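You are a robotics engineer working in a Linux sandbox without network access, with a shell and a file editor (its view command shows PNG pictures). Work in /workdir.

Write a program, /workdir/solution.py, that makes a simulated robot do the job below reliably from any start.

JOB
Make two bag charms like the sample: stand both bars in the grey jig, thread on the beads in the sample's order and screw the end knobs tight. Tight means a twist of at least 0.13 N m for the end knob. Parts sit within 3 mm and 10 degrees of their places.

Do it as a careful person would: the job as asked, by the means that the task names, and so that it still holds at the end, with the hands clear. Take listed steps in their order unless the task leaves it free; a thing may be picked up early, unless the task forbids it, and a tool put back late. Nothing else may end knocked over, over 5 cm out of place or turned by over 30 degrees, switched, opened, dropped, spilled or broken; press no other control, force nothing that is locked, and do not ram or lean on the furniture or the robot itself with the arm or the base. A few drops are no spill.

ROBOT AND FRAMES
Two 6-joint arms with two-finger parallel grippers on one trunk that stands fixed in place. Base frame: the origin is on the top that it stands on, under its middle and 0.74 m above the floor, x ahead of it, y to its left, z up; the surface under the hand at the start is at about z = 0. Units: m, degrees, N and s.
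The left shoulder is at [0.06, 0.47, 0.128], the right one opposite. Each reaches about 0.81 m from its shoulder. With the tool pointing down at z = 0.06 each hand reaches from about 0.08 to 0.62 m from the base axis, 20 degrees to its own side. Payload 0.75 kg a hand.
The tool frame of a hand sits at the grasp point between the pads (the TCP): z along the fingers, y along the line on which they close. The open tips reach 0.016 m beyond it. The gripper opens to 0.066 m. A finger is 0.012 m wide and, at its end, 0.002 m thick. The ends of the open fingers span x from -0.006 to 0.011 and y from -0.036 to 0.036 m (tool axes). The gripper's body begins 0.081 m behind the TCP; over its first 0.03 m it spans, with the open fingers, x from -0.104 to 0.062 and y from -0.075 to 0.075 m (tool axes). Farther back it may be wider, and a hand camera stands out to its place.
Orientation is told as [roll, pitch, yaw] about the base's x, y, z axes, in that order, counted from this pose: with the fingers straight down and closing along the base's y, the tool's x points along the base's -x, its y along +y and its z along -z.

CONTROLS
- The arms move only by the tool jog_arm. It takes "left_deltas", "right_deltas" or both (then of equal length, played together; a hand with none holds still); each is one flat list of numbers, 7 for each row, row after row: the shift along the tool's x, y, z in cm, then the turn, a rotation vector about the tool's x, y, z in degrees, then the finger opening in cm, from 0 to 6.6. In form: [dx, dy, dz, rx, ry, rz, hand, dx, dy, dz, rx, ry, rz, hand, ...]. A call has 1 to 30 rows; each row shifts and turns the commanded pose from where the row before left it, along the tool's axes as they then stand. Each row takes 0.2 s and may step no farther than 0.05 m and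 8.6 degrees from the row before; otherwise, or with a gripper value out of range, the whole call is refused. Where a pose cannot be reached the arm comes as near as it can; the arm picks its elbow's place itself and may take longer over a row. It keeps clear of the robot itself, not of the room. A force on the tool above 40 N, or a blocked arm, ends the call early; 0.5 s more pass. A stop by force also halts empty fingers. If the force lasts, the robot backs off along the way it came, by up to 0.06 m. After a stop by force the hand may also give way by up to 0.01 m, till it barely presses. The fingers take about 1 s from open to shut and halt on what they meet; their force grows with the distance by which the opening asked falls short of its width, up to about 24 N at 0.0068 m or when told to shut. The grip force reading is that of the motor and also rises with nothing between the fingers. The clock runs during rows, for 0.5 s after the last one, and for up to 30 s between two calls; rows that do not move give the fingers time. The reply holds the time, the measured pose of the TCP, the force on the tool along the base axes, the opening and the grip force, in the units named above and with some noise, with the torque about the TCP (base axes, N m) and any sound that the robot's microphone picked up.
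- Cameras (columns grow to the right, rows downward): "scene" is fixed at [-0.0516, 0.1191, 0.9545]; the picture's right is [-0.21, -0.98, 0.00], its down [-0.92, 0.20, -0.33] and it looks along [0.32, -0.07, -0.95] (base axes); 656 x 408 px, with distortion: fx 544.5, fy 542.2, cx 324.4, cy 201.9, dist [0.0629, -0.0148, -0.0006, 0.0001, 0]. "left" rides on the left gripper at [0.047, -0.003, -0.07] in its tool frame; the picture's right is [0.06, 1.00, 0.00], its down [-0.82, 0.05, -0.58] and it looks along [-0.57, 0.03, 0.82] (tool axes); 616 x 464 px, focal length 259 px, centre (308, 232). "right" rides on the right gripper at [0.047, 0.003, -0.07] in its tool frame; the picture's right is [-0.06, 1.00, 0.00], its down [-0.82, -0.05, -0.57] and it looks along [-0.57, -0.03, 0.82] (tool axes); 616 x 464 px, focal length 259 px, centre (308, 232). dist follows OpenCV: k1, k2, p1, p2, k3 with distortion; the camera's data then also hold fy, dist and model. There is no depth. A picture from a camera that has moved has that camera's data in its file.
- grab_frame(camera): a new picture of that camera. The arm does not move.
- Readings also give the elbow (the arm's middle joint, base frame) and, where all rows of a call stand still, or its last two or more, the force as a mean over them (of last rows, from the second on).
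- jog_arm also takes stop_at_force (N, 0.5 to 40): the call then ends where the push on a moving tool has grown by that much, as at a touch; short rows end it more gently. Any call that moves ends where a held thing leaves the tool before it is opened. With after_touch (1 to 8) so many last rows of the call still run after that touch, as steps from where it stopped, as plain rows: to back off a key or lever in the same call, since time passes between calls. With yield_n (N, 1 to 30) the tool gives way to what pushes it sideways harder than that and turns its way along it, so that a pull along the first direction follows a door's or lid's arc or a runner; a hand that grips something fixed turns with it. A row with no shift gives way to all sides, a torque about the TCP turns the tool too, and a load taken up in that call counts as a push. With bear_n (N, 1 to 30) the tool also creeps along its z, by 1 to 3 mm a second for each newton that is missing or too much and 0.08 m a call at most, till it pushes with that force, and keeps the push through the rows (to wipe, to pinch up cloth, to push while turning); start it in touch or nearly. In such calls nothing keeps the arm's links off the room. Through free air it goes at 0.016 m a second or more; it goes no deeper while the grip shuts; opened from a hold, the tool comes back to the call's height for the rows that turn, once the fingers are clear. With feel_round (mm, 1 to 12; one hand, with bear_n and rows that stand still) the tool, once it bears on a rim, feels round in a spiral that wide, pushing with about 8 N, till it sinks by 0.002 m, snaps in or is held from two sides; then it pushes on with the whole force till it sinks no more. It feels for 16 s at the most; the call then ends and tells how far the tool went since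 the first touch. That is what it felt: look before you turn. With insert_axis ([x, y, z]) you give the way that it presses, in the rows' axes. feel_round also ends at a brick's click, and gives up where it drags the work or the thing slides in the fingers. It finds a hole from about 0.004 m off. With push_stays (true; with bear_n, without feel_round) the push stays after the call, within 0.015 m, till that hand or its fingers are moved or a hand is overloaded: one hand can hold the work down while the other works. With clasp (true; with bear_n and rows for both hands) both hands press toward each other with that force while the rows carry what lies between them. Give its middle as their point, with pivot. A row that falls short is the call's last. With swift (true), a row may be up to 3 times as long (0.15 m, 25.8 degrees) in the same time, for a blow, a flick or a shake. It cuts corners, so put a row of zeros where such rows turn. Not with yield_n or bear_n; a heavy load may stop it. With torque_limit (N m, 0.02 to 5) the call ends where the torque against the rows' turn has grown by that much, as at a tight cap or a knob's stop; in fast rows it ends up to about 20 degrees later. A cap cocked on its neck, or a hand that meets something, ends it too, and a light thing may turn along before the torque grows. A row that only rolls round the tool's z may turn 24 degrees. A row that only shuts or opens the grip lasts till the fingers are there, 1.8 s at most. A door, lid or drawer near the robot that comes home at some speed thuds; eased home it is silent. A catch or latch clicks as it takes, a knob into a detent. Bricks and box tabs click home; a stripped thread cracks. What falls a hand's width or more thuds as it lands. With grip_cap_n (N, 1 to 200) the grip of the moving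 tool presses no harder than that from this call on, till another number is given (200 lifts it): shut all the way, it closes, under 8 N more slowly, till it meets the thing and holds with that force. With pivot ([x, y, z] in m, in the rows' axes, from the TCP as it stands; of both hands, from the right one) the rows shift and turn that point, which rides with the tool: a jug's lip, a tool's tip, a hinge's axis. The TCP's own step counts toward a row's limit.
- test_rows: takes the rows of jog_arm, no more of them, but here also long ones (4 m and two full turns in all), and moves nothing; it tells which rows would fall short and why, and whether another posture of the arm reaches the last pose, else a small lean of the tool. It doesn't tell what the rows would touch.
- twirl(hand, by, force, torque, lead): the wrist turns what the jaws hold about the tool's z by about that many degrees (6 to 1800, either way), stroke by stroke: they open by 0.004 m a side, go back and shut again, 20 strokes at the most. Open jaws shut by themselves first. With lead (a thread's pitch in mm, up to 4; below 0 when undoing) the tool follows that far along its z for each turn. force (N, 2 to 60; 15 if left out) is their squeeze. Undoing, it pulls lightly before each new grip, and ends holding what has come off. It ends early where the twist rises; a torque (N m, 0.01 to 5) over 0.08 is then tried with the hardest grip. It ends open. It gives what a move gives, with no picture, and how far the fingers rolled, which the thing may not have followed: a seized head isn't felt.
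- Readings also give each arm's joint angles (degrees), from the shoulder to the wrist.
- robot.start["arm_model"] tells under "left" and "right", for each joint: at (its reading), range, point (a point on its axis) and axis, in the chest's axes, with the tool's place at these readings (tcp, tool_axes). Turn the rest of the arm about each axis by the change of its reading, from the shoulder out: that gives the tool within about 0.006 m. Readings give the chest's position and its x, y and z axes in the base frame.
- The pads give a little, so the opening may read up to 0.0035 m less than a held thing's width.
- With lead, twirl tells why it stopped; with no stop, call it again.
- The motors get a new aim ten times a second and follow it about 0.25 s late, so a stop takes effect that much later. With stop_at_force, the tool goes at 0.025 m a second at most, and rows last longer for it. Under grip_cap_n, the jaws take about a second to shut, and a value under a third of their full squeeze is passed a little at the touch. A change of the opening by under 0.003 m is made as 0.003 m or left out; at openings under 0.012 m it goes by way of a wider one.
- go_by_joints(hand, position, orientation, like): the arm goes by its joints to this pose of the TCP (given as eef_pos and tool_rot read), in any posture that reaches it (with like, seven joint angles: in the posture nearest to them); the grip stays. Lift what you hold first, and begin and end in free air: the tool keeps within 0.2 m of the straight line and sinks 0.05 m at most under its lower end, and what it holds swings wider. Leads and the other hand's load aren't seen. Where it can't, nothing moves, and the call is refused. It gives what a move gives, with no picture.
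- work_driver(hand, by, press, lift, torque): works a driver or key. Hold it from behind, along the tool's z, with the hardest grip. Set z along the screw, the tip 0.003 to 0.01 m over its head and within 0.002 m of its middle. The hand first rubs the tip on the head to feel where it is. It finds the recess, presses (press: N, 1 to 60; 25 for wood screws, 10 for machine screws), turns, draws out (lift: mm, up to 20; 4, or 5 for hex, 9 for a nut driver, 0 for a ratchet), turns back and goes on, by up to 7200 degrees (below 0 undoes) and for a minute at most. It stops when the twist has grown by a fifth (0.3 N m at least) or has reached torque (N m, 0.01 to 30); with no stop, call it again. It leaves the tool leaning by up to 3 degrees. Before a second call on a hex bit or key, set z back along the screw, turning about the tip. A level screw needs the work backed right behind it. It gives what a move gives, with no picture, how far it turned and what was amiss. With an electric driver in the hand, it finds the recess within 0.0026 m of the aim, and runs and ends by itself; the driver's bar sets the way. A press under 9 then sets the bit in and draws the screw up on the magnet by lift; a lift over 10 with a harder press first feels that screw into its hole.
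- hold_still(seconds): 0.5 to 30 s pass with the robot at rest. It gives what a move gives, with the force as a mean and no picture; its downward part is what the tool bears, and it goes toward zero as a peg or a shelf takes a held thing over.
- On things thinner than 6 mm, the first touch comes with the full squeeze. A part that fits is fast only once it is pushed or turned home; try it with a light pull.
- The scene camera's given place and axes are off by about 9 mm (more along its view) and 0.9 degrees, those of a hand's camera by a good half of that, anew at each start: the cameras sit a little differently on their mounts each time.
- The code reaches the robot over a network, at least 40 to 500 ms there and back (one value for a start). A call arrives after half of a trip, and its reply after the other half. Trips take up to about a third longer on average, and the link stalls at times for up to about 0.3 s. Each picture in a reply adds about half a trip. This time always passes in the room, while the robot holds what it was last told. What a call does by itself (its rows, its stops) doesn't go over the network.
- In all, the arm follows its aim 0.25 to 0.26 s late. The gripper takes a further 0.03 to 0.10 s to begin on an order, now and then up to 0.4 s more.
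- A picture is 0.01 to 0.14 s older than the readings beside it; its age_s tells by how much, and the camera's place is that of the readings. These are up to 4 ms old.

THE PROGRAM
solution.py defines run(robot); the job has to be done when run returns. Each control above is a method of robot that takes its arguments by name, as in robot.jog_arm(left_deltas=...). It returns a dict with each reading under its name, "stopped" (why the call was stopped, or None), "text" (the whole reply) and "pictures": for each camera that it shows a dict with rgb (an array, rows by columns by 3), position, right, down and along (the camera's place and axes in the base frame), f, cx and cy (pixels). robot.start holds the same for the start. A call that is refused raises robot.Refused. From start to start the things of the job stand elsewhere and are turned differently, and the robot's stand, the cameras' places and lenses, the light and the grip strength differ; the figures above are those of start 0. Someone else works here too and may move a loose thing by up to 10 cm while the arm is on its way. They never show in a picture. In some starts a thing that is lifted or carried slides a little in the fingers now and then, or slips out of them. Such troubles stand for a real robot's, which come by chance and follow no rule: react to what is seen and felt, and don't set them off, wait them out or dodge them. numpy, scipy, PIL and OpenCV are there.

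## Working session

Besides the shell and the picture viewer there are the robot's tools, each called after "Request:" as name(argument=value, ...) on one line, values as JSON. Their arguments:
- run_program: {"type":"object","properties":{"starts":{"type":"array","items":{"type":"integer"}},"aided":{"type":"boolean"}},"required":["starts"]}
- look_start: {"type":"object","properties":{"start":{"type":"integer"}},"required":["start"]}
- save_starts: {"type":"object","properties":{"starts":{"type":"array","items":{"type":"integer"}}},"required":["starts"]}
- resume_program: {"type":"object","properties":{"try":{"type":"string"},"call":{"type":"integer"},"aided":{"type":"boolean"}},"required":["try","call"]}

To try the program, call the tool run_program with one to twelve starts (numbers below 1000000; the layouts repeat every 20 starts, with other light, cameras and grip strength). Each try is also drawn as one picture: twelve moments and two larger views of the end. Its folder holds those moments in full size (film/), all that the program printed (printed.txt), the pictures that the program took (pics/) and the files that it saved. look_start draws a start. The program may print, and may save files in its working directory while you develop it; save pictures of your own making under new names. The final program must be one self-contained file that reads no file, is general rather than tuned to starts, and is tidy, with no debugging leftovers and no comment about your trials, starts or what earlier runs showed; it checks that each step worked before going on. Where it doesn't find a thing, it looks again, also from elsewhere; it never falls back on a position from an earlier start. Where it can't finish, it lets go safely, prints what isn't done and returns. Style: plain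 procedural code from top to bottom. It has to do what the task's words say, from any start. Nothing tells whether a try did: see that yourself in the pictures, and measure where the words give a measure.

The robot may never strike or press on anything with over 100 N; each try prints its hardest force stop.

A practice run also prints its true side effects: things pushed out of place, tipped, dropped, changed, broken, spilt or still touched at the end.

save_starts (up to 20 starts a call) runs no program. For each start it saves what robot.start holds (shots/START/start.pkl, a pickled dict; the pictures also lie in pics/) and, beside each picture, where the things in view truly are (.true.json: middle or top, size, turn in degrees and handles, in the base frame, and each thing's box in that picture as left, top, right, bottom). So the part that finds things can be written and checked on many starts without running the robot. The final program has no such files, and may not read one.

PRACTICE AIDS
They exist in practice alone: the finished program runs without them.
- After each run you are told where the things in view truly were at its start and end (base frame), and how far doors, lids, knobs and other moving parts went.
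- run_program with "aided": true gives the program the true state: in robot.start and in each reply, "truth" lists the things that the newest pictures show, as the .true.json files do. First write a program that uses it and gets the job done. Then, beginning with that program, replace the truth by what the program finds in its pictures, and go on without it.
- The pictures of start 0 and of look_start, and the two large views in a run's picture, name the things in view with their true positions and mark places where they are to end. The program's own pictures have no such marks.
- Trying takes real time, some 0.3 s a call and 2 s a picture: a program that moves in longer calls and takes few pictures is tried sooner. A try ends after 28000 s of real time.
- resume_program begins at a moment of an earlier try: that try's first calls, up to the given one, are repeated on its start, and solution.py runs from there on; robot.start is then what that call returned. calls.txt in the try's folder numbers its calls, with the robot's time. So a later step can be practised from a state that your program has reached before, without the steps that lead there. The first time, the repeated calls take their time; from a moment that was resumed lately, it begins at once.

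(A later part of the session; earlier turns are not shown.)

```bash
cd /workdir && cat src/g_job.py
```

```text
# ---------------------------------------------------------------- what stands where

def update_room(job):
    """Put everything that the hands must keep clear of into the room."""
    room = job.room
    room.clear()
    room["fixed"] = job.fixed
    room["sample"] = np.vstack([block_points(job.sample, SAMPLE_SIZE),
                                block_points(job.sample, PLATE_SIZE, (PLATE_PLACE, 0)),
                                post_points(apply(job.sample, SAMPLE_STACK), 10 * MM, 0.13)])
    room["jig"] = block_points(job.jig, JIG_SIZE)
    room["holder"] = block_points(job.holder, HOLDER_SIZE)
    for k in range(2):
        if job.in_holder[k]:
            room["waiting", k] = post_points(holder_slot(job, k)[:3, 3], 2 * MM, HOLDER_SIZE[2] + BAR_HEIGHT)
        if job.charms[k].standing:
            room["charm", k] = post_points(jig_slot(job, k)[:3, 3], 9 * MM, JIG_SIZE[2] + BAR_HEIGHT + 7 * MM)
    for thing in job.loose:
        room[id(thing)] = post_points(thing.pose[:3, 3], 8 * MM, thing.pose[2, 3] + 7 * MM)


def holder_slot(job, k):
    return job.holder @ pose([HOLDER_PLACES[k], 0, 0])


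def jig_slot(job, k):
    return job.jig @ pose([SLOT_PLACES[k], 0, 0])


def open_slots(job):
    return [place for place, charm in zip(SLOT_PLACES, job.charms) if not charm.standing]


def other_woodwork(views, known):
    """Points in the air that lie on wood in every picture that shows them, apart from the known things."""
    spans = np.arange(-0.05, 0.62, 0.012), np.arange(-0.56, 0.1, 0.012), np.arange(0.03, 0.175, 0.02)
    points = np.stack(np.meshgrid(*spans), axis=-1).reshape(-1, 3)
    wooden, bare = np.zeros(len(points)), np.zeros(len(points))
    for view in views:
        pixels = project(view, points)
        sight = unit(points - view.camera[:3, 3])
        shown = in_picture(view, pixels) & (sight[:, 2] < -0.45) & (sight @ view.camera[:3, 2] > 0)
        columns, rows = np.round(pixels[shown]).astype(int).T
        wood = cv2.dilate(np.uint8(view.warmth > 0.12), np.ones((5, 5), np.uint8))[rows, columns]
        wooden[shown] += view.free[rows, columns] * wood
        bare[shown] += view.free[rows, columns] * (1 - wood)
    solid = ((wooden >= 2) & (bare <= 0.2 * wooden)).reshape(-1, len(spans[2]))
    points = points[np.logical_and.accumulate(solid, axis=1).ravel()]
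    return points[np.linalg.norm(points[:, None, :2] - np.array(known)[:, :2], axis=2).min(axis=1) > 0.085]


def note_things(job, view):
    """Replace what is known of the beads and knobs in this picture's field by what it shows."""
    eye = view.camera[:3, 3]
    taken = obstacles(job.room, "jig", *map(id, job.loose))

    def plainly_seen(thing):
        place = thing.pose[:3, 3]
        pixel = project(view, place)
        beside = np.linalg.norm(np.cross(taken - eye, unit(place - eye)), axis=1)
        return (in_picture(view, pixel, 15) and sample(view.free, pixel + circle(eye, 10.0, 0)[0][:, :2]).min() > 0
                and unit(place - eye)[2] < -0.7 and beside[taken[:, 2] > 0.015].min() > 9 * MM)

    seen = [thing for thing in things_in(view) if plainly_seen(thing)]
    job.loose = seen + [thing for thing in job.loose if not plainly_seen(thing)
                        and all(np.linalg.norm(thing.pose[:3, 3] - new.pose[:3, 3]) > 15 * MM for new in seen)]
    update_room(job)


def read_sample(job):
    """Look at the sample from the front and name its beads from the bottom up."""
    arm = job.right
    foot = apply(job.sample, SAMPLE_STACK)
    arm.grip = OPEN
    for side in (0, 25 * DEG, -25 * DEG, 45 * DEG, -45 * DEG):
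        options = []
        for lean in np.radians([0, 10, 20, 30]):
            for slant in np.radians([45, 52, 60]):
                for distance in (0.15, 0.18, 0.22):
                    axes = tool_axes(heading(job.sample[:3, 0]) + side, lean)
                    sight = [-np.sin(slant - lean), 0, np.cos(slant - lean)]
                    options.append(SimpleNamespace(poses=[camera_on(arm, foot + UP * 0.03, axes, distance, sight)],
                                                   cost=abs(slant - 55 * DEG) * 3 + distance * 10 - lean))
        option = choose(arm, options, OPEN + 0.02)
        if option is None:
            continue
        travel(arm, option.poses[0])
        view = look(arm)
        order, sure = max((read_stack(view, foot + UP * rise * MM, BEADS_ON_A_BAR) for rise in (0, -1.5, 1.5, -3, 3)),
                          key=lambda reading: reading[1])
        say('sample', order, sure)  # dev
        if sure > 0.7:
            return order
    raise Unfinished("the beads of the sample cannot be made out")


def survey(job):
    """Calibrate the right arm, and find the things that stand up from the table."""
    arm = job.right
    job.jig, views = calibrate(arm)
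    show_cal(arm)  # dev

    def remembering(finder):
        def find(view):
            views.append(view)
            return finder(view)
        return find

    def first_seen(finder, place):
        seen = [frame for frame in map(finder, views) if frame is not None]
        return seen[-1][:3, 3] if seen else np.array(place)

    job.holder = search(arm, remembering(find_holder), first_seen(find_holder, [0.25, -0.17, 0]), "the bar holder")
    job.sample = search(arm, remembering(find_sample), first_seen(find_sample, [0.42, -0.05, 0]), "the sample")
    views += [look_from_above(arm, np.array([x, -0.3])) for x in (0.36, 0.18)]
    wood = other_woodwork(views, [job.holder[:3, 3], job.sample[:3, 3]])
    job.fixed = np.vstack([wood, post_points(np.zeros(3), 0.03, 0.5), post_points(np.zeros(3), 0.055, 0.08)])
    update_room(job)
    for view in views:
        note_things(job, view)
    say('wood', len(wood), show_loose(job))  # dev
    arm.room_floor = 0.02


def jig_in_place(job, view):
    """Measure the jig from close by. Its height is known, so what the picture says of it corrects the arm."""
    spread = np.array([4 * MM, 4 * MM, 1.5 * MM, 0.25 * DEG, 0.25 * DEG, 2 * DEG])
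    fit = fit_jig(view, job.jig, spread, (8, 5, 3, 2, 2), open_slots(job))
    say('  jig %.2f n%d' % (fit.score, fit.good.sum()), difference(job.jig, fit.pose) * ([1000] * 3 + [57.3] * 3))  # dev
    if fit.score < 0.6 or fit.good.sum() < 30:
        return False
    view.arm.base = shifted(view.arm.base, UP * (JIG_SIZE[2] - fit.pose[2, 3]))
    place_view(view)
    job.jig = level(fit.pose, JIG_SIZE[2])
    update_room(job)
    return True


def facing_like(frame, earlier):
    """A block's frame, turned by half a turn if that is nearer to how it stood."""
    return frame if frame[:3, 0] @ earlier[:3, 0] > 0 else frame @ flat_pose(0, 0, np.pi)


def find_jig_again(job, arm):
    spread = np.array([10 * MM, 10 * MM, 2 * MM, 0.5 * DEG, 0.5 * DEG, 10 * DEG])
    fit = search(arm, lambda view: find_jig(view, spread, open_slots(job)), job.jig[:3, 3], "the jig")
    job.jig = facing_like(level(fit.pose, JIG_SIZE[2]), job.jig)
    update_room(job)


# ---------------------------------------------------------------- standing the bars

def lower(arm, goal_at, heights):
    for height in heights:
        move(arm, goal_at(height))


def turn_from_outward(arm, frame):
    return abs(wrap(heading(frame[:3, 1]) - np.pi / 2 - heading(frame[:3, 3] - arm.points[1])))


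def take_bar(job, arm):
    """Draw a bar out of the holder. Gives its pose in the tool's frame, or None."""
    picks = []
    for k in np.flatnonzero(job.in_holder):
        options = []
        for turn in (0, np.pi):
            for cost, height in ((0, BAR_GRIP), (2, BAR_GRIP + 14 * MM)):
                grasp = holder_slot(job, k) @ pose([0, 0, height], tool_axes(turn))
                options.append(SimpleNamespace(cost=cost + 0.2 * turn_from_outward(arm, grasp), poses=[grasp],
                                               k=k, turn=turn, height=height))
        picks.append(choose(arm, options, 24 * MM, ("waiting", k), "holder"))
    pick = min((pick for pick in picks if pick is not None), key=lambda pick: pick.cost, default=None)
    if pick is None:
        raise Unfinished("no bar in the holder is within reach")

    def over_bar(rise):
        return holder_slot(job, pick.k) @ pose([0, 0, pick.height + rise], tool_axes(pick.turn))

    arm.grip = 24 * MM
    travel(arm, over_bar(120 * MM - pick.height))
    spread = np.array([4 * MM, 4 * MM, 1.5 * MM, 0.25 * DEG, 0.25 * DEG, 5 * DEG])
    for rise in (22 * MM, 5 * MM):
        view = look(arm)
        fit = fit_block(view, HOLDER_SIZE, job.holder, spread, (8, 5, 3, 2))
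        say('holder %.2f' % fit.score, difference(job.holder, fit.pose) * ([1000] * 3 + [57.3] * 3), bar_shows(view, holder_slot(job, pick.k), 15 * MM))  # dev
        if fit.score < 0.7:
            job.holder = facing_like(search(arm, find_holder, job.holder[:3, 3], "the bar holder"), job.holder)
            update_room(job)
            return None
        job.holder = level(fit.pose, fit.pose[2, 3])
        move(arm, over_bar(rise))
    move(arm, over_bar(0))
    settle(arm, over_bar(0), 1 * MM)
    rep(arm, over_bar(0), 'bar grasp')  # dev
    set_grip(arm, 0)
    if not 1.2 * MM < arm.width < 6 * MM:
        set_grip(arm, 24 * MM)
        return None
    held = inverse(tool_pose(arm)) @ holder_slot(job, pick.k)
    held[1, 3] = 0
    arm.holding = "bar"
    job.in_holder[pick.k] = False
    update_room(job)
    lower(arm, over_bar, (8 * MM, 20 * MM, 50 * MM))
    return measure_held_bar(look(arm), held)


def measure_held_bar(view, held):
    """The pose of the bar in the tool's frame, as the picture shows it, or None if the fingers are empty."""
    if view.grip < 1.2 * MM:
        return None
    guess = view.tool @ held
    guess, strength = best_shift(view, held_bar_outline, guess, grid(guess[:3, 2], 10 * MM, guess[:3, 0], 3 * MM))
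    spread = np.array([1.5 * MM, 1 * MM, 2 * MM, 0.5 * DEG, 2 * DEG, 0.3 * DEG])
    fit = fit_outline(view, view.rgb, held_bar_outline, guess, spread, (3, 2, 1.5), 0.015, 0.6, in_hand=True)
    say('  held bar %.2f %.2f w %.1f' % (fit.score, strength, view.grip / MM), difference(view.tool @ held, fit.pose) * ([1000] * 3 + [57.3] * 3), truth_in_hand(view, 'bar'))  # dev
    return held


def stand_bar(job, arm, held):
    """Put the held bar into a free slot of the jig. Tells whether it stands there."""
    for _ in range(6):
        options = []
        for k in range(2):
            for turn in (0, np.pi):
                goal = jig_slot(job, k) @ flat_pose(0, 0, turn) @ inverse(held)
                cost = 0.2 * turn_from_outward(arm, goal) + 3 * (1 - np.linalg.norm(goal[:3, 3] - arm.points[1]))
                if not job.charms[k].standing:
                    options.append(SimpleNamespace(cost=cost, poses=[goal, shifted(goal, UP * 0.06)], k=k, turn=turn))
        put = choose(arm, options, 24 * MM, "jig")
        if put is None:
            raise Unfinished("the jig's slot is out of reach")

        def over_slot(rise):
            return jig_slot(job, put.k) @ flat_pose(0, 0, put.turn, rise) @ inverse(held)

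        travel(arm, over_slot(60 * MM), 45 * MM)
        if not jig_in_place(job, look(arm)):
            find_jig_again(job, arm)
            continue
        lower(arm, over_slot, (35 * MM, 26 * MM))
        view = look(arm)
        held = measure_held_bar(view, held)
        if held is None:
            return False
        if not jig_in_place(job, view):
            continue
        lower(arm, over_slot, np.array([22, 19, 17, 14, 11]) * MM)
        rep(arm, over_slot(11 * MM), ' in')  # dev
        if miss_of(arm, over_slot(0))[2] > 13.5 * MM:
            send_rows(arm, [np.zeros(6)] * 3, bear_n=4, feel_round=3)
            arm.lead = np.zeros(6)
        else:
            lower(arm, over_slot, (5 * MM, -1 * MM))
        rep(arm, over_slot(0), 'bar in')  # dev
        if miss_of(arm, over_slot(0))[2] > 4 * MM:
            move(arm, shifted(tool_pose(arm), UP * 25 * MM))
            continue
        relax(arm)
        set_grip(arm, 24 * MM)
        move(arm, over_slot(10 * MM), raised(arm, over_slot(0), 0.14))
        job.charms[put.k].standing = True
        view = look(arm)
        jig_in_place(job, view)
        job.charms[put.k].standing = bar_shows(view, jig_slot(job, put.k), 15 * MM)
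        say('STANDING', job.charms[put.k].standing)  # dev
        update_room(job)
        return job.charms[put.k].standing
    raise Unfinished("a bar does not go into its slot")


def move_bar(job):
    held = take_bar(job, job.right)
    if held is not None:
        stand_bar(job, job.right, held)


# ---------------------------------------------------------------- taking a bead or a knob

def grasp_of(thing, axes):
    """The tool's pose at which the fingertips end a little above what the thing lies on."""
    lowest_corner = max(-11 * MM * axes[2, 0], 6 * MM * axes[2, 0])
    below_middle = KINDS[thing.kind][1] / 2 - 2.8 * MM - lowest_corner
    depth = FINGERTIP - min(below_middle, 5 * MM) / -axes[2, 2]
    return pose(thing.pose[:3, 3] - axes[:, 2] * depth, axes)


def opening_for(kind):
    return 2 * KINDS[kind][0] + 12 * MM


def still_there(view, thing, reach):
    """Measure a thing that lies within this reach of where it was seen."""
    spread = np.r_[3 * MM, 3 * MM, 1.2 * MM if thing.kind == "knob" else 0.3 * MM, [0.01 * DEG] * 3]
    fit = fit_round(view, thing.kind, thing.pose, grid(np.eye(3)[0], reach, np.eye(3)[1], reach), spread)
    say('  ', thing.kind, 'fit %.2f c%.2f s%.2f' % (fit.score, fit.colour, fit.strength), (fit.pose[:3, 3] - thing.pose[:3, 3]) / MM, truth_of(view, thing))  # dev
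    if fit.score < 0.5 or fit.colour < 0.5:
        return False
    thing.pose = fit.pose
    return True


def pick_up(job, arm, thing, leans):
    """Take a bead or a knob, leaning as little from the first lean as will do. Gives its pose in the tool's frame."""
    options = []
    for lean in leans:
        for yaw, off in yaws_from(arm, thing.pose[:3, 3]):
            grasp = grasp_of(thing, tool_axes(yaw, lean))
            options.append(SimpleNamespace(cost=0.3 * off + 8 * abs(lean - leans[0]), yaw=yaw, lean=lean,
                                           poses=[grasp, shifted(grasp, UP * 0.04)]))
    plan = choose(arm, options, opening_for(thing.kind), id(thing))
    if plan is None:
        return None

    def over_thing(rise):
        return shifted(grasp_of(thing, tool_axes(plan.yaw, plan.lean)), UP * rise)

    arm.grip = opening_for(thing.kind)
    travel(arm, over_thing(45 * MM))
    for reach, rises in ((12 * MM, [14 * MM]), (4 * MM, [5 * MM, 0])):
        if not still_there(look(arm), thing, reach):
            move(arm, over_thing(45 * MM))
            return None
        lower(arm, over_thing, rises)
    settle(arm, over_thing(0), 1.2 * MM, 2)
    rep(arm, over_thing(0), ' grasp')  # dev
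    view = look(arm)
    if not still_there(view, thing, 4 * MM) or np.abs(miss_of(arm, over_thing(0))).max() > 3 * MM:
        move(arm, over_thing(45 * MM))
        return None
    held = inverse(view.tool) @ pose(thing.pose[:3, 3], rotation(UP * plan.yaw))
    held[1, 3] = 0
    set_grip(arm, 0)
    arm.holding = thing.kind
    job.loose = [other for other in job.loose if other is not thing]
    update_room(job)
    move(arm, over_thing(35 * MM))
    return measure_held(look(arm), held)


def measure_held(view, held):
    """The pose of the held bead or knob in the tool's frame, as the picture shows it."""
    kind, guess = view.arm.holding, view.tool @ held
    shifts = grid(UP, 9 * MM, view.tool[:3, 1], 1.5 * MM, 0.3 * MM)
    fit = fit_round(view, kind, guess, shifts, np.r_[0.5 * MM, 1 * MM, 1 * MM, np.array([0.01, 2, 0.01]) * DEG])
    slid = np.linalg.norm(fit.pose[:3, 3] - guess[:3, 3]) > 2.5 * MM or fit.score < 0.6
    if slid:
        fit = fit_round(view, kind, guess, shifts, np.r_[4 * MM, 1 * MM, 4 * MM, np.array([0.01, 10, 0.01]) * DEG])
    say('  held%s %.2f c%.2f s%.2f w %.1f' % (' SLID' * int(slid), fit.score, fit.colour, fit.strength, view.grip / MM), held[:3, 3] / MM, difference(view.tool @ held, fit.pose)[[0, 1, 2, 4]] * [1000, 1000, 1000, 57.3], truth_in_hand(view, kind))  # dev
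    return pose(apply(inverse(view.tool), fit.pose[:3, 3]), held[:3, :3]) if fit.score > 0.4 else held


def fetch(job, arm, kind, leans):
    """Find a thing of this kind and take it. Gives its pose in the tool's frame."""
    near = np.array([0.28, arm.side * 0.2, 0])

    def found(view):
        note_things(job, view)
        return next((thing for thing in job.loose if thing.kind == kind), None)

    thing = next((thing for thing in job.loose if thing.kind == kind), None)
    for _ in range(6):
        if thing is None:
            arm.grip = OPEN
            thing = search(arm, found, near, f"a {kind} part")
        held = pick_up(job, arm, thing, leans)
        if held is not None:
            return held
        near = thing.pose[:3, 3]
        job.loose = [other for other in job.loose if other is not thing]
        thing = None
    raise Unfinished(f"a {kind} part cannot be picked up")


# ---------------------------------------------------------------- threading and screwing

def tip_of(job, k):
    return apply(jig_slot(job, k), [0, 0, BAR_HEIGHT])


def over_tip(tip, kind, held, yaw, rise):
    """The tool's pose at which the held thing is upright, with its underside so far above the bar's tip."""
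    return pose(tip + UP * (KINDS[kind][1] / 2 + rise), rotation(UP * yaw)) @ inverse(held)


def threading_plan(job, arm, k, kind, grips):
    """The best heading for the hand at the bar, with the best of these ways to hold the thing."""
    options = [SimpleNamespace(cost=cost + 0.3 * off, yaw=yaw, lean=np.arcsin(-held[0, 2]),
                               poses=[over_tip(tip_of(job, k), kind, held, yaw, rise) for rise in (32 * MM, -24 * MM)])
               for cost, held in grips for yaw, off in yaws_from(arm, tip_of(job, k))]
    plan = choose(arm, options, 30 * MM, ("charm", k), "jig")
    if plan is None:
        raise Unfinished("a bar is out of reach")
    return plan


def plain_grip(lean=0.0):
    return pose([0, 0, 11 * MM], tool_axes(0, lean).T)


def set_on_bar(job, arm, k, held, depths):
    """Lower the held thing over the bar's tip through these depths. Gives the place of the tip."""
    kind = arm.holding
    for trial in np.array([[0, 0], [0, 0], [1.3, 0], [-1.3, 0], [0, 1.3], [0, -1.3], [2.4, 0], [-2.4, 0]]) * MM:
        yaw = threading_plan(job, arm, k, kind, [(0, held)]).yaw
        hover = over_tip(tip_of(job, k) + rotation(UP * yaw) @ [2 * MM, 0, 0], kind, held, yaw, 30 * MM)
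        travel(arm, hover, 5 * MM)
        settle(arm, hover, 1.5 * MM, 2)
        view = look(arm)
        in_place = jig_in_place(job, view)
        held = measure_held(view, held)
        if not in_place:
            find_jig_again(job, arm)
            continue
        shift = tip_shift(view, tip_of(job, k))
        say('  bar shows', bar_shows(view, jig_slot(job, k), 70 * MM))  # dev
        tip = tip_of(job, k) + (0 if shift is None else shift)
        say('  AIM', np.round(apply(view.tool, held[:3, 3]) - tip, 5).tolist(), 'yaw %.0f' % (yaw / DEG))  # dev

        def goal(rise):
            return over_tip(tip + rotation(UP * yaw) @ np.r_[trial, 0], kind, held, yaw, rise)

        lower(arm, goal, (12 * MM, 6 * MM))
        settle(arm, goal(5 * MM), 1 * MM, 3)
        rep(arm, goal(5 * MM), ' over')  # dev
        for depth in depths:
            move(arm, goal(-depth))
            rep(arm, goal(-depth), ' on %.0f' % (depth / MM))  # dev
            if miss_of(arm, goal(-depth))[2] > 4 * MM:
                break
        if miss_of(arm, goal(0))[2] < -(4 * MM if kind == "knob" else 9 * MM):
            return tip
        say('MISSED')  # dev
        move(arm, shifted(tool_pose(arm), UP * 15 * MM))
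    raise Unfinished(f"a {kind} part does not go onto its bar")


def stack_top(job, k):
    return apply(jig_slot(job, k), UP * (COLLAR_HEIGHT + sum(KINDS[kind][1] for kind in job.charms[k].beads)))


def thread_bead(job, k, kind):
    arm = job.left
    grips = [(2 * lean, plain_grip(lean)) for lean in np.radians([0, 10, 20, 30, 38])]
    held = fetch(job, arm, kind, threading_plan(job, arm, k, kind, grips).lean + np.radians([0, 12, -12]))
    set_on_bar(job, arm, k, held, np.array([-1, 2, 5, 8, 13, 20]) * MM)
    set_grip(arm, opening_for(kind))
    move(arm, shifted(tool_pose(arm), UP * 40 * MM))
    view = look(arm)
    jig_in_place(job, view)
    say('THREADED', kind, '%.2f' % side_share(view, stack_top(job, k), kind))  # dev
    if side_share(view, stack_top(job, k), kind) > 0.2:
        job.charms[k].beads.append(kind)


def roll(arm, angle, row=20 * DEG, lead=0.0, **options):
    count = int(abs(angle) / row) + 1
    step = np.array([0, 0, lead / (2 * np.pi), 0, 0, 1]) * angle / count
    return send_rows(arm, [step] * count, **options)


def grip_knob(arm, tip, depth, start):
    """Open the fingers, roll the wrist back to this angle, take the knob anew and press it down a little."""
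    relax(arm)
    set_grip(arm, 26 * MM)
    roll(arm, start - arm.joints[5])
    goal = over_tip(tip, "knob", plain_grip(), heading(tool_pose(arm)[:3, 1]) - np.pi / 2, -depth)
    settle(arm, goal, 0.8 * MM)
    rep(arm, goal, ' regrip')  # dev
    set_grip(arm, 0)
    arm.holding = "knob"
    move(arm, shifted(tool_pose(arm), -UP * 2 * MM))


def screw_knob(job, k):
    arm = job.right
    held = fetch(job, arm, "knob", np.radians([0, 12, -12, 24, -24]))
    tip = set_on_bar(job, arm, k, held, np.array([-1, 2, 5, 8.5]) * MM)
    turned = 0.0
    for stroke in range(24):
        depth = THREAD_START + min(turned / (2 * np.pi), THREAD_TURNS) * THREAD_PITCH
        grip_knob(arm, tip, depth, -110 * DEG)
        start = arm.joints[5]
        reply = roll(arm, 220 * DEG, 15 * DEG, THREAD_PITCH, torque_limit=0.1)
        turned += arm.joints[5] - start
        say('   stroke', stroke, 'turned %.0f' % (turned / DEG), 'Tz', reply['right_torque'][2], knob_truth(arm), odd(reply))  # dev
        if not reply["stopped"] and reply["right_torque"][2] < 0.11:
            continue
        arm.lead = np.zeros(6)
        grip_knob(arm, tip, depth, -30 * DEG)
        start = arm.joints[5]
        reply = roll(arm, 60 * DEG, 4 * DEG, torque_limit=TIGHT + 0.03)
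        say('   FINAL rolled %.0f' % ((arm.joints[5] - start) / DEG), 'Tz', reply['right_torque'][2], knob_truth(arm), odd(reply))  # dev
        stopped = reply["stopped"]
        mid = arm.joints[5]  # dev
        reply = roll(arm, 12 * DEG, 4 * DEG)
        twist = np.mean([send_rows(arm, [np.zeros(6)])["right_torque"][2] for _ in range(3)] + [reply["right_torque"][2]])
        say('   EXTRA lag %.1f' % (12 - (arm.joints[5] - mid) / DEG), 'Tz', reply['right_torque'][2], 'mean %.3f' % twist, knob_truth(arm), odd(reply))  # dev
        turned += arm.joints[5] - start
        if stopped or twist > 0.1:
            job.charms[k].closed = True
            break
    relax(arm)
    set_grip(arm, 30 * MM)
    move(arm, shifted(tool_pose(arm), UP * 0.035))


def persist(arm, step, *arguments):
    """Try a step; if what the hand holds slips out of it, lift the hand and leave the step undone."""
    try:
        step(*arguments)
    except Dropped:
        say('DROPPED at', tool_pose(arm)[:3, 3] / MM, traceback.format_exc().count('\n'), [f.name for f in traceback.extract_tb(__import__('sys').exc_info()[2])], extra(DEV.reply))  # dev
        set_grip(arm, OPEN / 2)
        move(arm, raised(arm, tool_pose(arm), 0.16))
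        dev_drop(arm)  # dev


# ---------------------------------------------------------------- the job

def make_charms(job):
    park(job.left)
    survey(job)
    order = read_sample(job)
    park(job.right)
    job.jig, views = calibrate(job.left, job.jig)
    show_cal(job.left)  # dev
    job.left.room_floor = 0.02
    park(job.left)
    for _ in range(8):
        if open_slots(job):
            persist(job.right, move_bar, job)
    park(job.right)
    for view in views:
        note_things(job, view)
    beads = [thing.pose[:3, 3] for thing in job.loose if thing.kind != "knob"]
    job.left.grip = OPEN
    note_things(job, look_from_above(job.left, np.median(beads, axis=0) if beads else np.array([0.28, 0.2])))
    say(show_loose(job))  # dev
    for k in range(2):
        for _ in range(len(order) + 4):
            if len(job.charms[k].beads) < len(order):
                persist(job.left, thread_bead, job, k, order[len(job.charms[k].beads)])
    park(job.left)
    for k in range(2):
        for _ in range(3):
            if not job.charms[k].closed:
                persist(job.right, screw_knob, job, k)
    park(job.right)


def run(robot):
    robot = Proxy(robot)  # dev
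    job = SimpleNamespace(room={}, loose=[], in_holder=[True, True])
    job.left, job.right = make_arm(robot, "left", job.room), make_arm(robot, "right", job.room)
    job.charms = [SimpleNamespace(standing=False, beads=[], closed=False) for _ in range(2)]
    DEV.job = job  # dev
    try:
        make_charms(job)
    except Unfinished as trouble:
        print("Not finished:", trouble)
    say('end', [(c.standing, len(c.beads), c.closed) for c in job.charms])  # dev
```

```bash
cd /workdir && cat src/c_vision.py src/e_calib.py
```

```text
# ---------------------------------------------------------------- measuring in pictures

def look(arm):
    return make_view(arm, arm.robot.grab_frame(camera=arm.name)["pictures"][arm.name])


def table_colour(rgb):
    colours = rgb[::4, ::4].reshape(-1, 3)
    grey = colours.mean(axis=1)
    bright = (grey > np.percentile(grey, 60)) & (colours.max(axis=1) <= max(250, np.percentile(colours, 70)))
    return np.median(colours[bright] / grey[bright, None], axis=0) * np.median(grey[bright])


def make_view(arm, picture):
    """A picture with its camera. Colours are scaled so that the table is white, with the value 1."""
    view = SimpleNamespace(arm=arm, focal=picture["f"], grip=arm.width)
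    view.centre = np.array([picture["cx"], picture["cy"]]) - 0.5
    rgb = np.asarray(picture["rgb"], np.float32)
    if len(arm.whites) < 12:
        arm.whites.append(table_colour(rgb))
    view.rgb = cv2.GaussianBlur(rgb / np.median(arm.whites, axis=0), (0, 0), 0.7)
    view.grey = view.rgb.mean(axis=2)
    view.warmth = view.rgb[..., 0] - view.rgb[..., 2]
    joints = solve_joints(arm, told_camera(picture) @ inverse(arm.told_mount), arm.joints)
    view.joints = arm.joints if joints is None else joints
    place_view(view)
    view.free = beside_fingers(view)
    return view


def beside_fingers(view):
    """A mask of the pixels that the fingers do not hide."""
    corners = np.array([[7.5, 0, 16], [7.5, 3, 16], [-6, 0, 16], [-6, 3, 16], [13, 3, -34], [15, 50, -34],
                        [-30, 5, -52], [0, 8, -75], [20, 60, -70]]) * MM + [0, view.grip / 2, 0]
    mask = np.ones(view.grey.shape, np.float32)
    for side in (-1, 1):
        pixels = project(view, apply(view.tool, corners * [1, side, 1]))
        cv2.fillConvexPoly(mask, cv2.convexHull(np.round(pixels).astype(np.int32)), 0)
    return cv2.erode(mask, np.ones((7, 7), np.uint8))


def place_view(view):
    view.tool = tool_pose(view.arm, view.joints)
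    view.camera = view.tool @ view.arm.mount


def project(view, points):
    seen = apply(inverse(view.camera), points)
    return seen[..., :2] / np.maximum(seen[..., 2:], 1e-3) * view.focal + view.centre


def sight_lines(view, pixels):
    flat = (np.asarray(pixels, float) - view.centre) / view.focal
    return unit(np.concatenate([flat, np.ones(flat.shape[:-1] + (1,))], -1)) @ view.camera[:3, :3].T


def on_level(view, pixels, height):
    """The points at this height that the pixels show."""
    lines = sight_lines(view, pixels)
    return view.camera[:3, 3] + lines * (height - view.camera[2, 3]) / np.minimum(lines[..., 2:], -1e-3)


def sample(image, pixels):
    pixels = np.asarray(pixels, np.float32)
    rows = pixels.reshape(-1, pixels.shape[-2], 2)
    values = cv2.remap(image, rows, None, cv2.INTER_LINEAR, borderMode=cv2.BORDER_REPLICATE)
    return values.reshape(pixels.shape[:-1] + image.shape[2:])


def in_picture(view, pixels, margin=0):
    size = np.array(view.rgb.shape[1::-1]) - 1
    return np.all((pixels >= margin) & (pixels <= size - margin), axis=-1)


def find_edges(image, pixels, normals, reach, least, share):
    """Going along each normal, the offset of the first edge with at least this share of the strongest."""
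    steps = np.arange(-reach - 1, reach + 1.1, 0.5)
    lines = pixels[:, None] + normals[:, None] * steps[:, None]
    along = normals[:, None, ::-1] * [-1, 1]
    profile = np.mean([sample(image, lines + along * k) for k in (-1, 0, 1)], axis=0)
    change = profile[:, 2:] - profile[:, :-2]
    slope = np.linalg.norm(change, axis=2) if image.ndim == 3 else -change
    inner = slope[:, 1:-1]
    peak = (inner >= slope[:, :-2]) & (inner > slope[:, 2:])
    peak &= inner > np.maximum(share * inner.max(axis=1, keepdims=True), least)
    rows, at = np.arange(len(pixels)), peak.argmax(axis=1) + 1
    before, top, after = slope[rows, at - 1], slope[rows, at], slope[rows, at + 1]
    fraction = (before - after) / np.minimum(before - 2 * top + after, -1e-6)
    return steps[at + 1] + 0.25 * np.clip(fraction, -1, 1), peak.any(axis=1)


def fit_outline(view, image, outline, guess, spread, reaches, least, share, in_hand=False):
    """Move a thing from its guessed pose until its outline lies on the edges in the image.

    outline(eye) gives points of the outline and directions that lead out of it, both in the thing's
    own frame, for an eye at that place. spread tells how far the guess may be off, along and about
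    the thing's own axes.
    """
    frame = guess
    prior = np.diag(1 / np.square(spread))
    for reach in reaches:
        points, outward = outline(apply(inverse(frame), view.camera[:3, 3]))
        pixels = project(view, apply(frame, points))
        normals = edge_normals(view, frame, points, outward)
        shown = in_picture(view, pixels, reach + 2)
        if not in_hand:
            shown &= sample(view.free, pixels) > 0.99
        offsets, found = find_edges(image, pixels, normals, reach, least, share)
        found &= shown
        edges = pixels + normals * offsets[:, None]
        for _ in range(4):
            misses = np.sum((edges - project(view, apply(frame, points))) * normals, axis=1)
            weights = found / (1 + np.square(misses / max(0.4, reach / 5))) ** 2 / max(0.5, reach / 3) ** 2
            slopes = outline_slopes(view, frame, points, normals)
            knowledge = slopes.T @ (slopes * weights[:, None])
            pull = slopes.T @ (weights * misses) + prior @ difference(frame, guess)
            frame = frame @ nudge(np.linalg.solve(knowledge + prior, pull))
    good = found & (np.abs(misses) < 0.7)
    return SimpleNamespace(pose=frame, knowledge=knowledge, good=good, shown=shown,
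                           score=good.sum() / max(shown.sum(), 1), pixels=pixels, edges=edges)


def best_shift(view, outline, frame, shifts):
    """The frame moved by the shift that lays most of the outline on edges, and how well it does so."""
    points, outward = outline(apply(inverse(frame), view.camera[:3, 3]))
    normals = 1.2 * edge_normals(view, frame, points, outward)
    pixels = project(view, apply(frame, points) + shifts[:, None])
    change = np.linalg.norm(sample(view.rgb, pixels + normals) - sample(view.rgb, pixels - normals), axis=2)
    scores = np.mean(change / (change + 0.06), axis=1)
    return shifted(frame, shifts[scores.argmax()]), scores.max()


def edge_normals(view, frame, points, outward):
    """The picture's normals to an outline whose outward directions stand square to the sight lines."""
    seen = inverse(view.camera) @ frame
    return unit((outward @ seen[:3, :3].T)[:, :2])


def outline_slopes(view, frame, points, normals):
    """How far each point moves along its normal in the picture when the thing is nudged."""
    seen = inverse(view.camera) @ frame
    at = apply(seen, points)
    gradient = np.c_[normals, -np.sum(normals * at[:, :2], axis=1) / at[:, 2]] * view.focal / at[:, 2:]
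    gradient = gradient @ seen[:3, :3]
    return np.c_[gradient, np.cross(points, gradient)]


def straight_edge(eye, start, end, inside, step):
    """Outline points along a straight edge of a face; inside is any point of that face."""
    start, end = np.asarray(start, float), np.asarray(end, float)
    count = max(2, int(np.linalg.norm(end - start) / step))
    points = start + np.outer((np.arange(count) + 1) / (count + 1), end - start)
    outward = unit(np.cross(end - start, start - eye))
    outward *= np.sign(outward @ (start - inside))
    return points, np.tile(outward, (count, 1))


def rectangle(eye, middle, size, step, hole=False):
    corners = [middle + np.array([x * size[0], y * size[1], 0]) / 2
               for x, y in ((1, 1), (-1, 1), (-1, -1), (1, -1))]
    points, outward = joined(straight_edge(eye, corners[k - 1], corners[k], middle, step) for k in range(4))
    return points, -outward if hole else outward


def round_outline(eye, profile, count=40):
    """The outline of a turned body about the z axis; its profile lists radii and heights."""
    across = unit(np.cross(eye, [0, 1e-3, 1]))
    angles = (np.arange(count) + 0.5) * 2 * np.pi / count
    outward = np.outer(np.cos(angles), across) + np.outer(np.sin(angles), unit(np.cross(eye, across)))
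    for _ in range(3):
        sideways = np.linalg.norm(outward[:, :2], axis=1, keepdims=True)
        radius, height = profile[np.argmax(np.c_[sideways, outward[:, 2]] @ profile.T, axis=1)].T
        points = np.c_[unit(outward[:, :2]) * radius[:, None], height]
        lines = unit(points - eye)
        outward = unit(outward - lines * np.sum(outward * lines, axis=1, keepdims=True))
    return points, outward


def circle(eye, radius, height, count=16):
    angles = np.arange(count) * 2 * np.pi / count
    spokes = np.c_[np.cos(angles), np.sin(angles), np.zeros(count)]
    points = spokes * radius + UP * height
    outward = unit(np.cross(np.cross(UP, spokes), points - eye))
    return points, outward * np.sign(np.sum(outward * spokes, axis=1, keepdims=True))


def joined(outlines):
    return tuple(np.vstack(part) for part in zip(*outlines))


# ---------------------------------------------------------------- looking around

def camera_on(arm, point, axes, distance, sight=(-0.25, 0, 0.97)):
    """The tool's pose from which its camera sees the point well clear of the fingers."""
    return pose(point - axes @ (unit(np.array(sight)) * distance + arm.mount[:3, 3]), axes)


def look_from_above(arm, place):
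    """A picture of this place on the table, taken from above everything that stands on it."""
    point = np.array([place[0], place[1], 0.0])
    outward = heading(point - arm.points[1])
    for lean in np.arange(-10, 50, 5) * DEG:
        for distance in np.arange(0.26, 0.45, 0.02):
            goal = camera_on(arm, point, tool_axes(outward, lean), distance)
            if lowest_point(goal, hand_boxes(OPEN)) > SKY:
                break
        if joints_for(arm, goal) is not None:
            travel(arm, goal)
            break
    return look(arm)


def search(arm, finder, near, what):
    """Look at the places round the given one, the nearest first, until the finder finds its thing."""
    places = [np.array([x, y]) for x in (0.12, 0.26, 0.4) for y in arm.side * np.array([-0.05, 0.1, 0.26])]
    for place in [near[:2]] + sorted(places, key=lambda place: np.linalg.norm(place - near[:2])):
        found = finder(look_from_above(arm, place))
        if found is not None:
            return found
    raise Unfinished(f"{what} is not to be seen")


# ---------------------------------------------------------------- calibrating an arm

def calibration_poses(arm, jig, count, generator):
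    """Poses that show the jig and differ as much as they can."""
    outward = heading(jig[:3, 3] - arm.points[1])
    poses, angles = [], []
    while len(poses) < 60:
        tilt = rotation(UP * outward) @ (generator.uniform([-22, -40, 0], [22, 25, 0]) * DEG)
        axes = rotation(tilt) @ tool_axes(outward + generator.uniform(-100, 100) * DEG)
        sight = [generator.uniform(-0.3, -0.1), generator.uniform(-0.3, 0.3), 1]
        goal = camera_on(arm, jig[:3, 3], axes, generator.uniform(0.2, 0.36), sight)
        steep = (axes @ unit(np.array(sight)))[2] < -np.cos(42 * DEG)
        if steep and goal[0, 3] > 0.13 and lowest_point(goal, hand_boxes(OPEN)) > SKY:
            joints = joints_for(arm, goal)
            if joints is not None and joints[2] > 25 * DEG:
                poses.append(goal)
                angles.append(joints * [2, 2, 1.5, 1.5, 1.5, 0.6])
    angles = np.array(angles)
    chosen = [int(np.argmax(angles[:, 5]))]
    while len(chosen) < count:
        chosen.append(int(np.linalg.norm(angles[:, None] - angles[chosen], axis=2).min(axis=1).argmax()))
    chosen.sort(key=lambda k: angles[k, 5])
    return [poses[k] for k in chosen]


def sighting(view, fit):
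    """What one picture tells: where the jig lies before the camera, and how much each number weighs."""
    doubt = np.linalg.inv(fit.knowledge + np.eye(6)) + np.diag(np.square([0.25 * MM] * 3 + [0.1 * DEG] * 3))
    return SimpleNamespace(view=view, seen=inverse(view.camera) @ fit.pose,
                           weights=np.linalg.cholesky(np.linalg.inv(doubt)).T)


def sighting_miss(arm, item, jig):
    found = tool_pose(arm, item.view.joints) @ arm.mount @ item.seen
    return item.weights @ difference(found, jig if found[:3, 0] @ jig[:3, 0] > 0 else jig @ flat_pose(0, 0, np.pi))


def fit_arm(arm, sightings, jig, jig_doubt):
    """Find the errors of the joints, the camera's mount and the arm's foot that explain all sightings."""
    spread = np.r_[np.radians([3, 1, 1, 5, 2, 2]), [5 * MM] * 3, [0.6 * DEG] * 3, [5 * MM] * 3, [0.4 * DEG] * 3,
                   jig_doubt, jig_doubt, 8 * jig_doubt]

    def adopt(numbers):
        errors = numbers * spread
        arm.offsets, arm.mount, arm.base = errors[:6], arm.told_mount @ nudge(errors[6:12]), nudge(errors[12:18])
        return jig @ flat_pose(*errors[18:])

    def misses(numbers):
        moved = adopt(numbers)
        each = [sighting_miss(arm, item, moved) for item in sightings]
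        return np.concatenate([miss / (1 + miss @ miss / 25) ** 0.3 for miss in each] + [numbers])

    jig = adopt(least_squares(misses, np.zeros(21), method="lm").x)
    for item in sightings:
        place_view(item.view)
    return jig


def calibrate(arm, jig=None):
    """Learn where the hand and its camera truly are by looking at the jig from many sides."""
    rough = np.array([0.03, 0.03, 0.02, 4 * DEG, 4 * DEG, 0.1])
    close = np.array([2 * MM] * 3 + [0.7 * DEG] * 3)
    generator = np.random.default_rng(0)
    for attempt in range(3):
        seen = search(arm, lambda view: find_jig(view, rough), WORK_MIDDLE if jig is None else jig[:3, 3], "the jig")
        seen = level(seen.pose, JIG_SIZE[2])
        known = jig is not None and np.linalg.norm(seen[:3, 3] - jig[:3, 3]) < 0.06 and attempt == 0
        views = []
        for goal in calibration_poses(arm, seen, 10, generator):
            travel(arm, goal)
            views.append(look(arm))
        fits = [(view, find_jig(view, rough)) for view in views]
        sightings = [sighting(view, fit) for view, fit in fits if fit is not None]
        if len(sightings) < 6:
            continue
        found = fit_arm(arm, sightings, jig if known else seen, 0.3 * MM if known else 50 * MM)
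        fits = [(view, fit_jig(view, found, close, (3, 2, 2))) for view in views]
        sightings = [sighting(view, fit) for view, fit in fits if fit.score > 0.7]
        if len(sightings) >= 8:
            return fit_arm(arm, sightings, found, 0.3 * MM if known else 50 * MM), views
    raise Unfinished(f"the {arm.name} arm cannot be calibrated")
```

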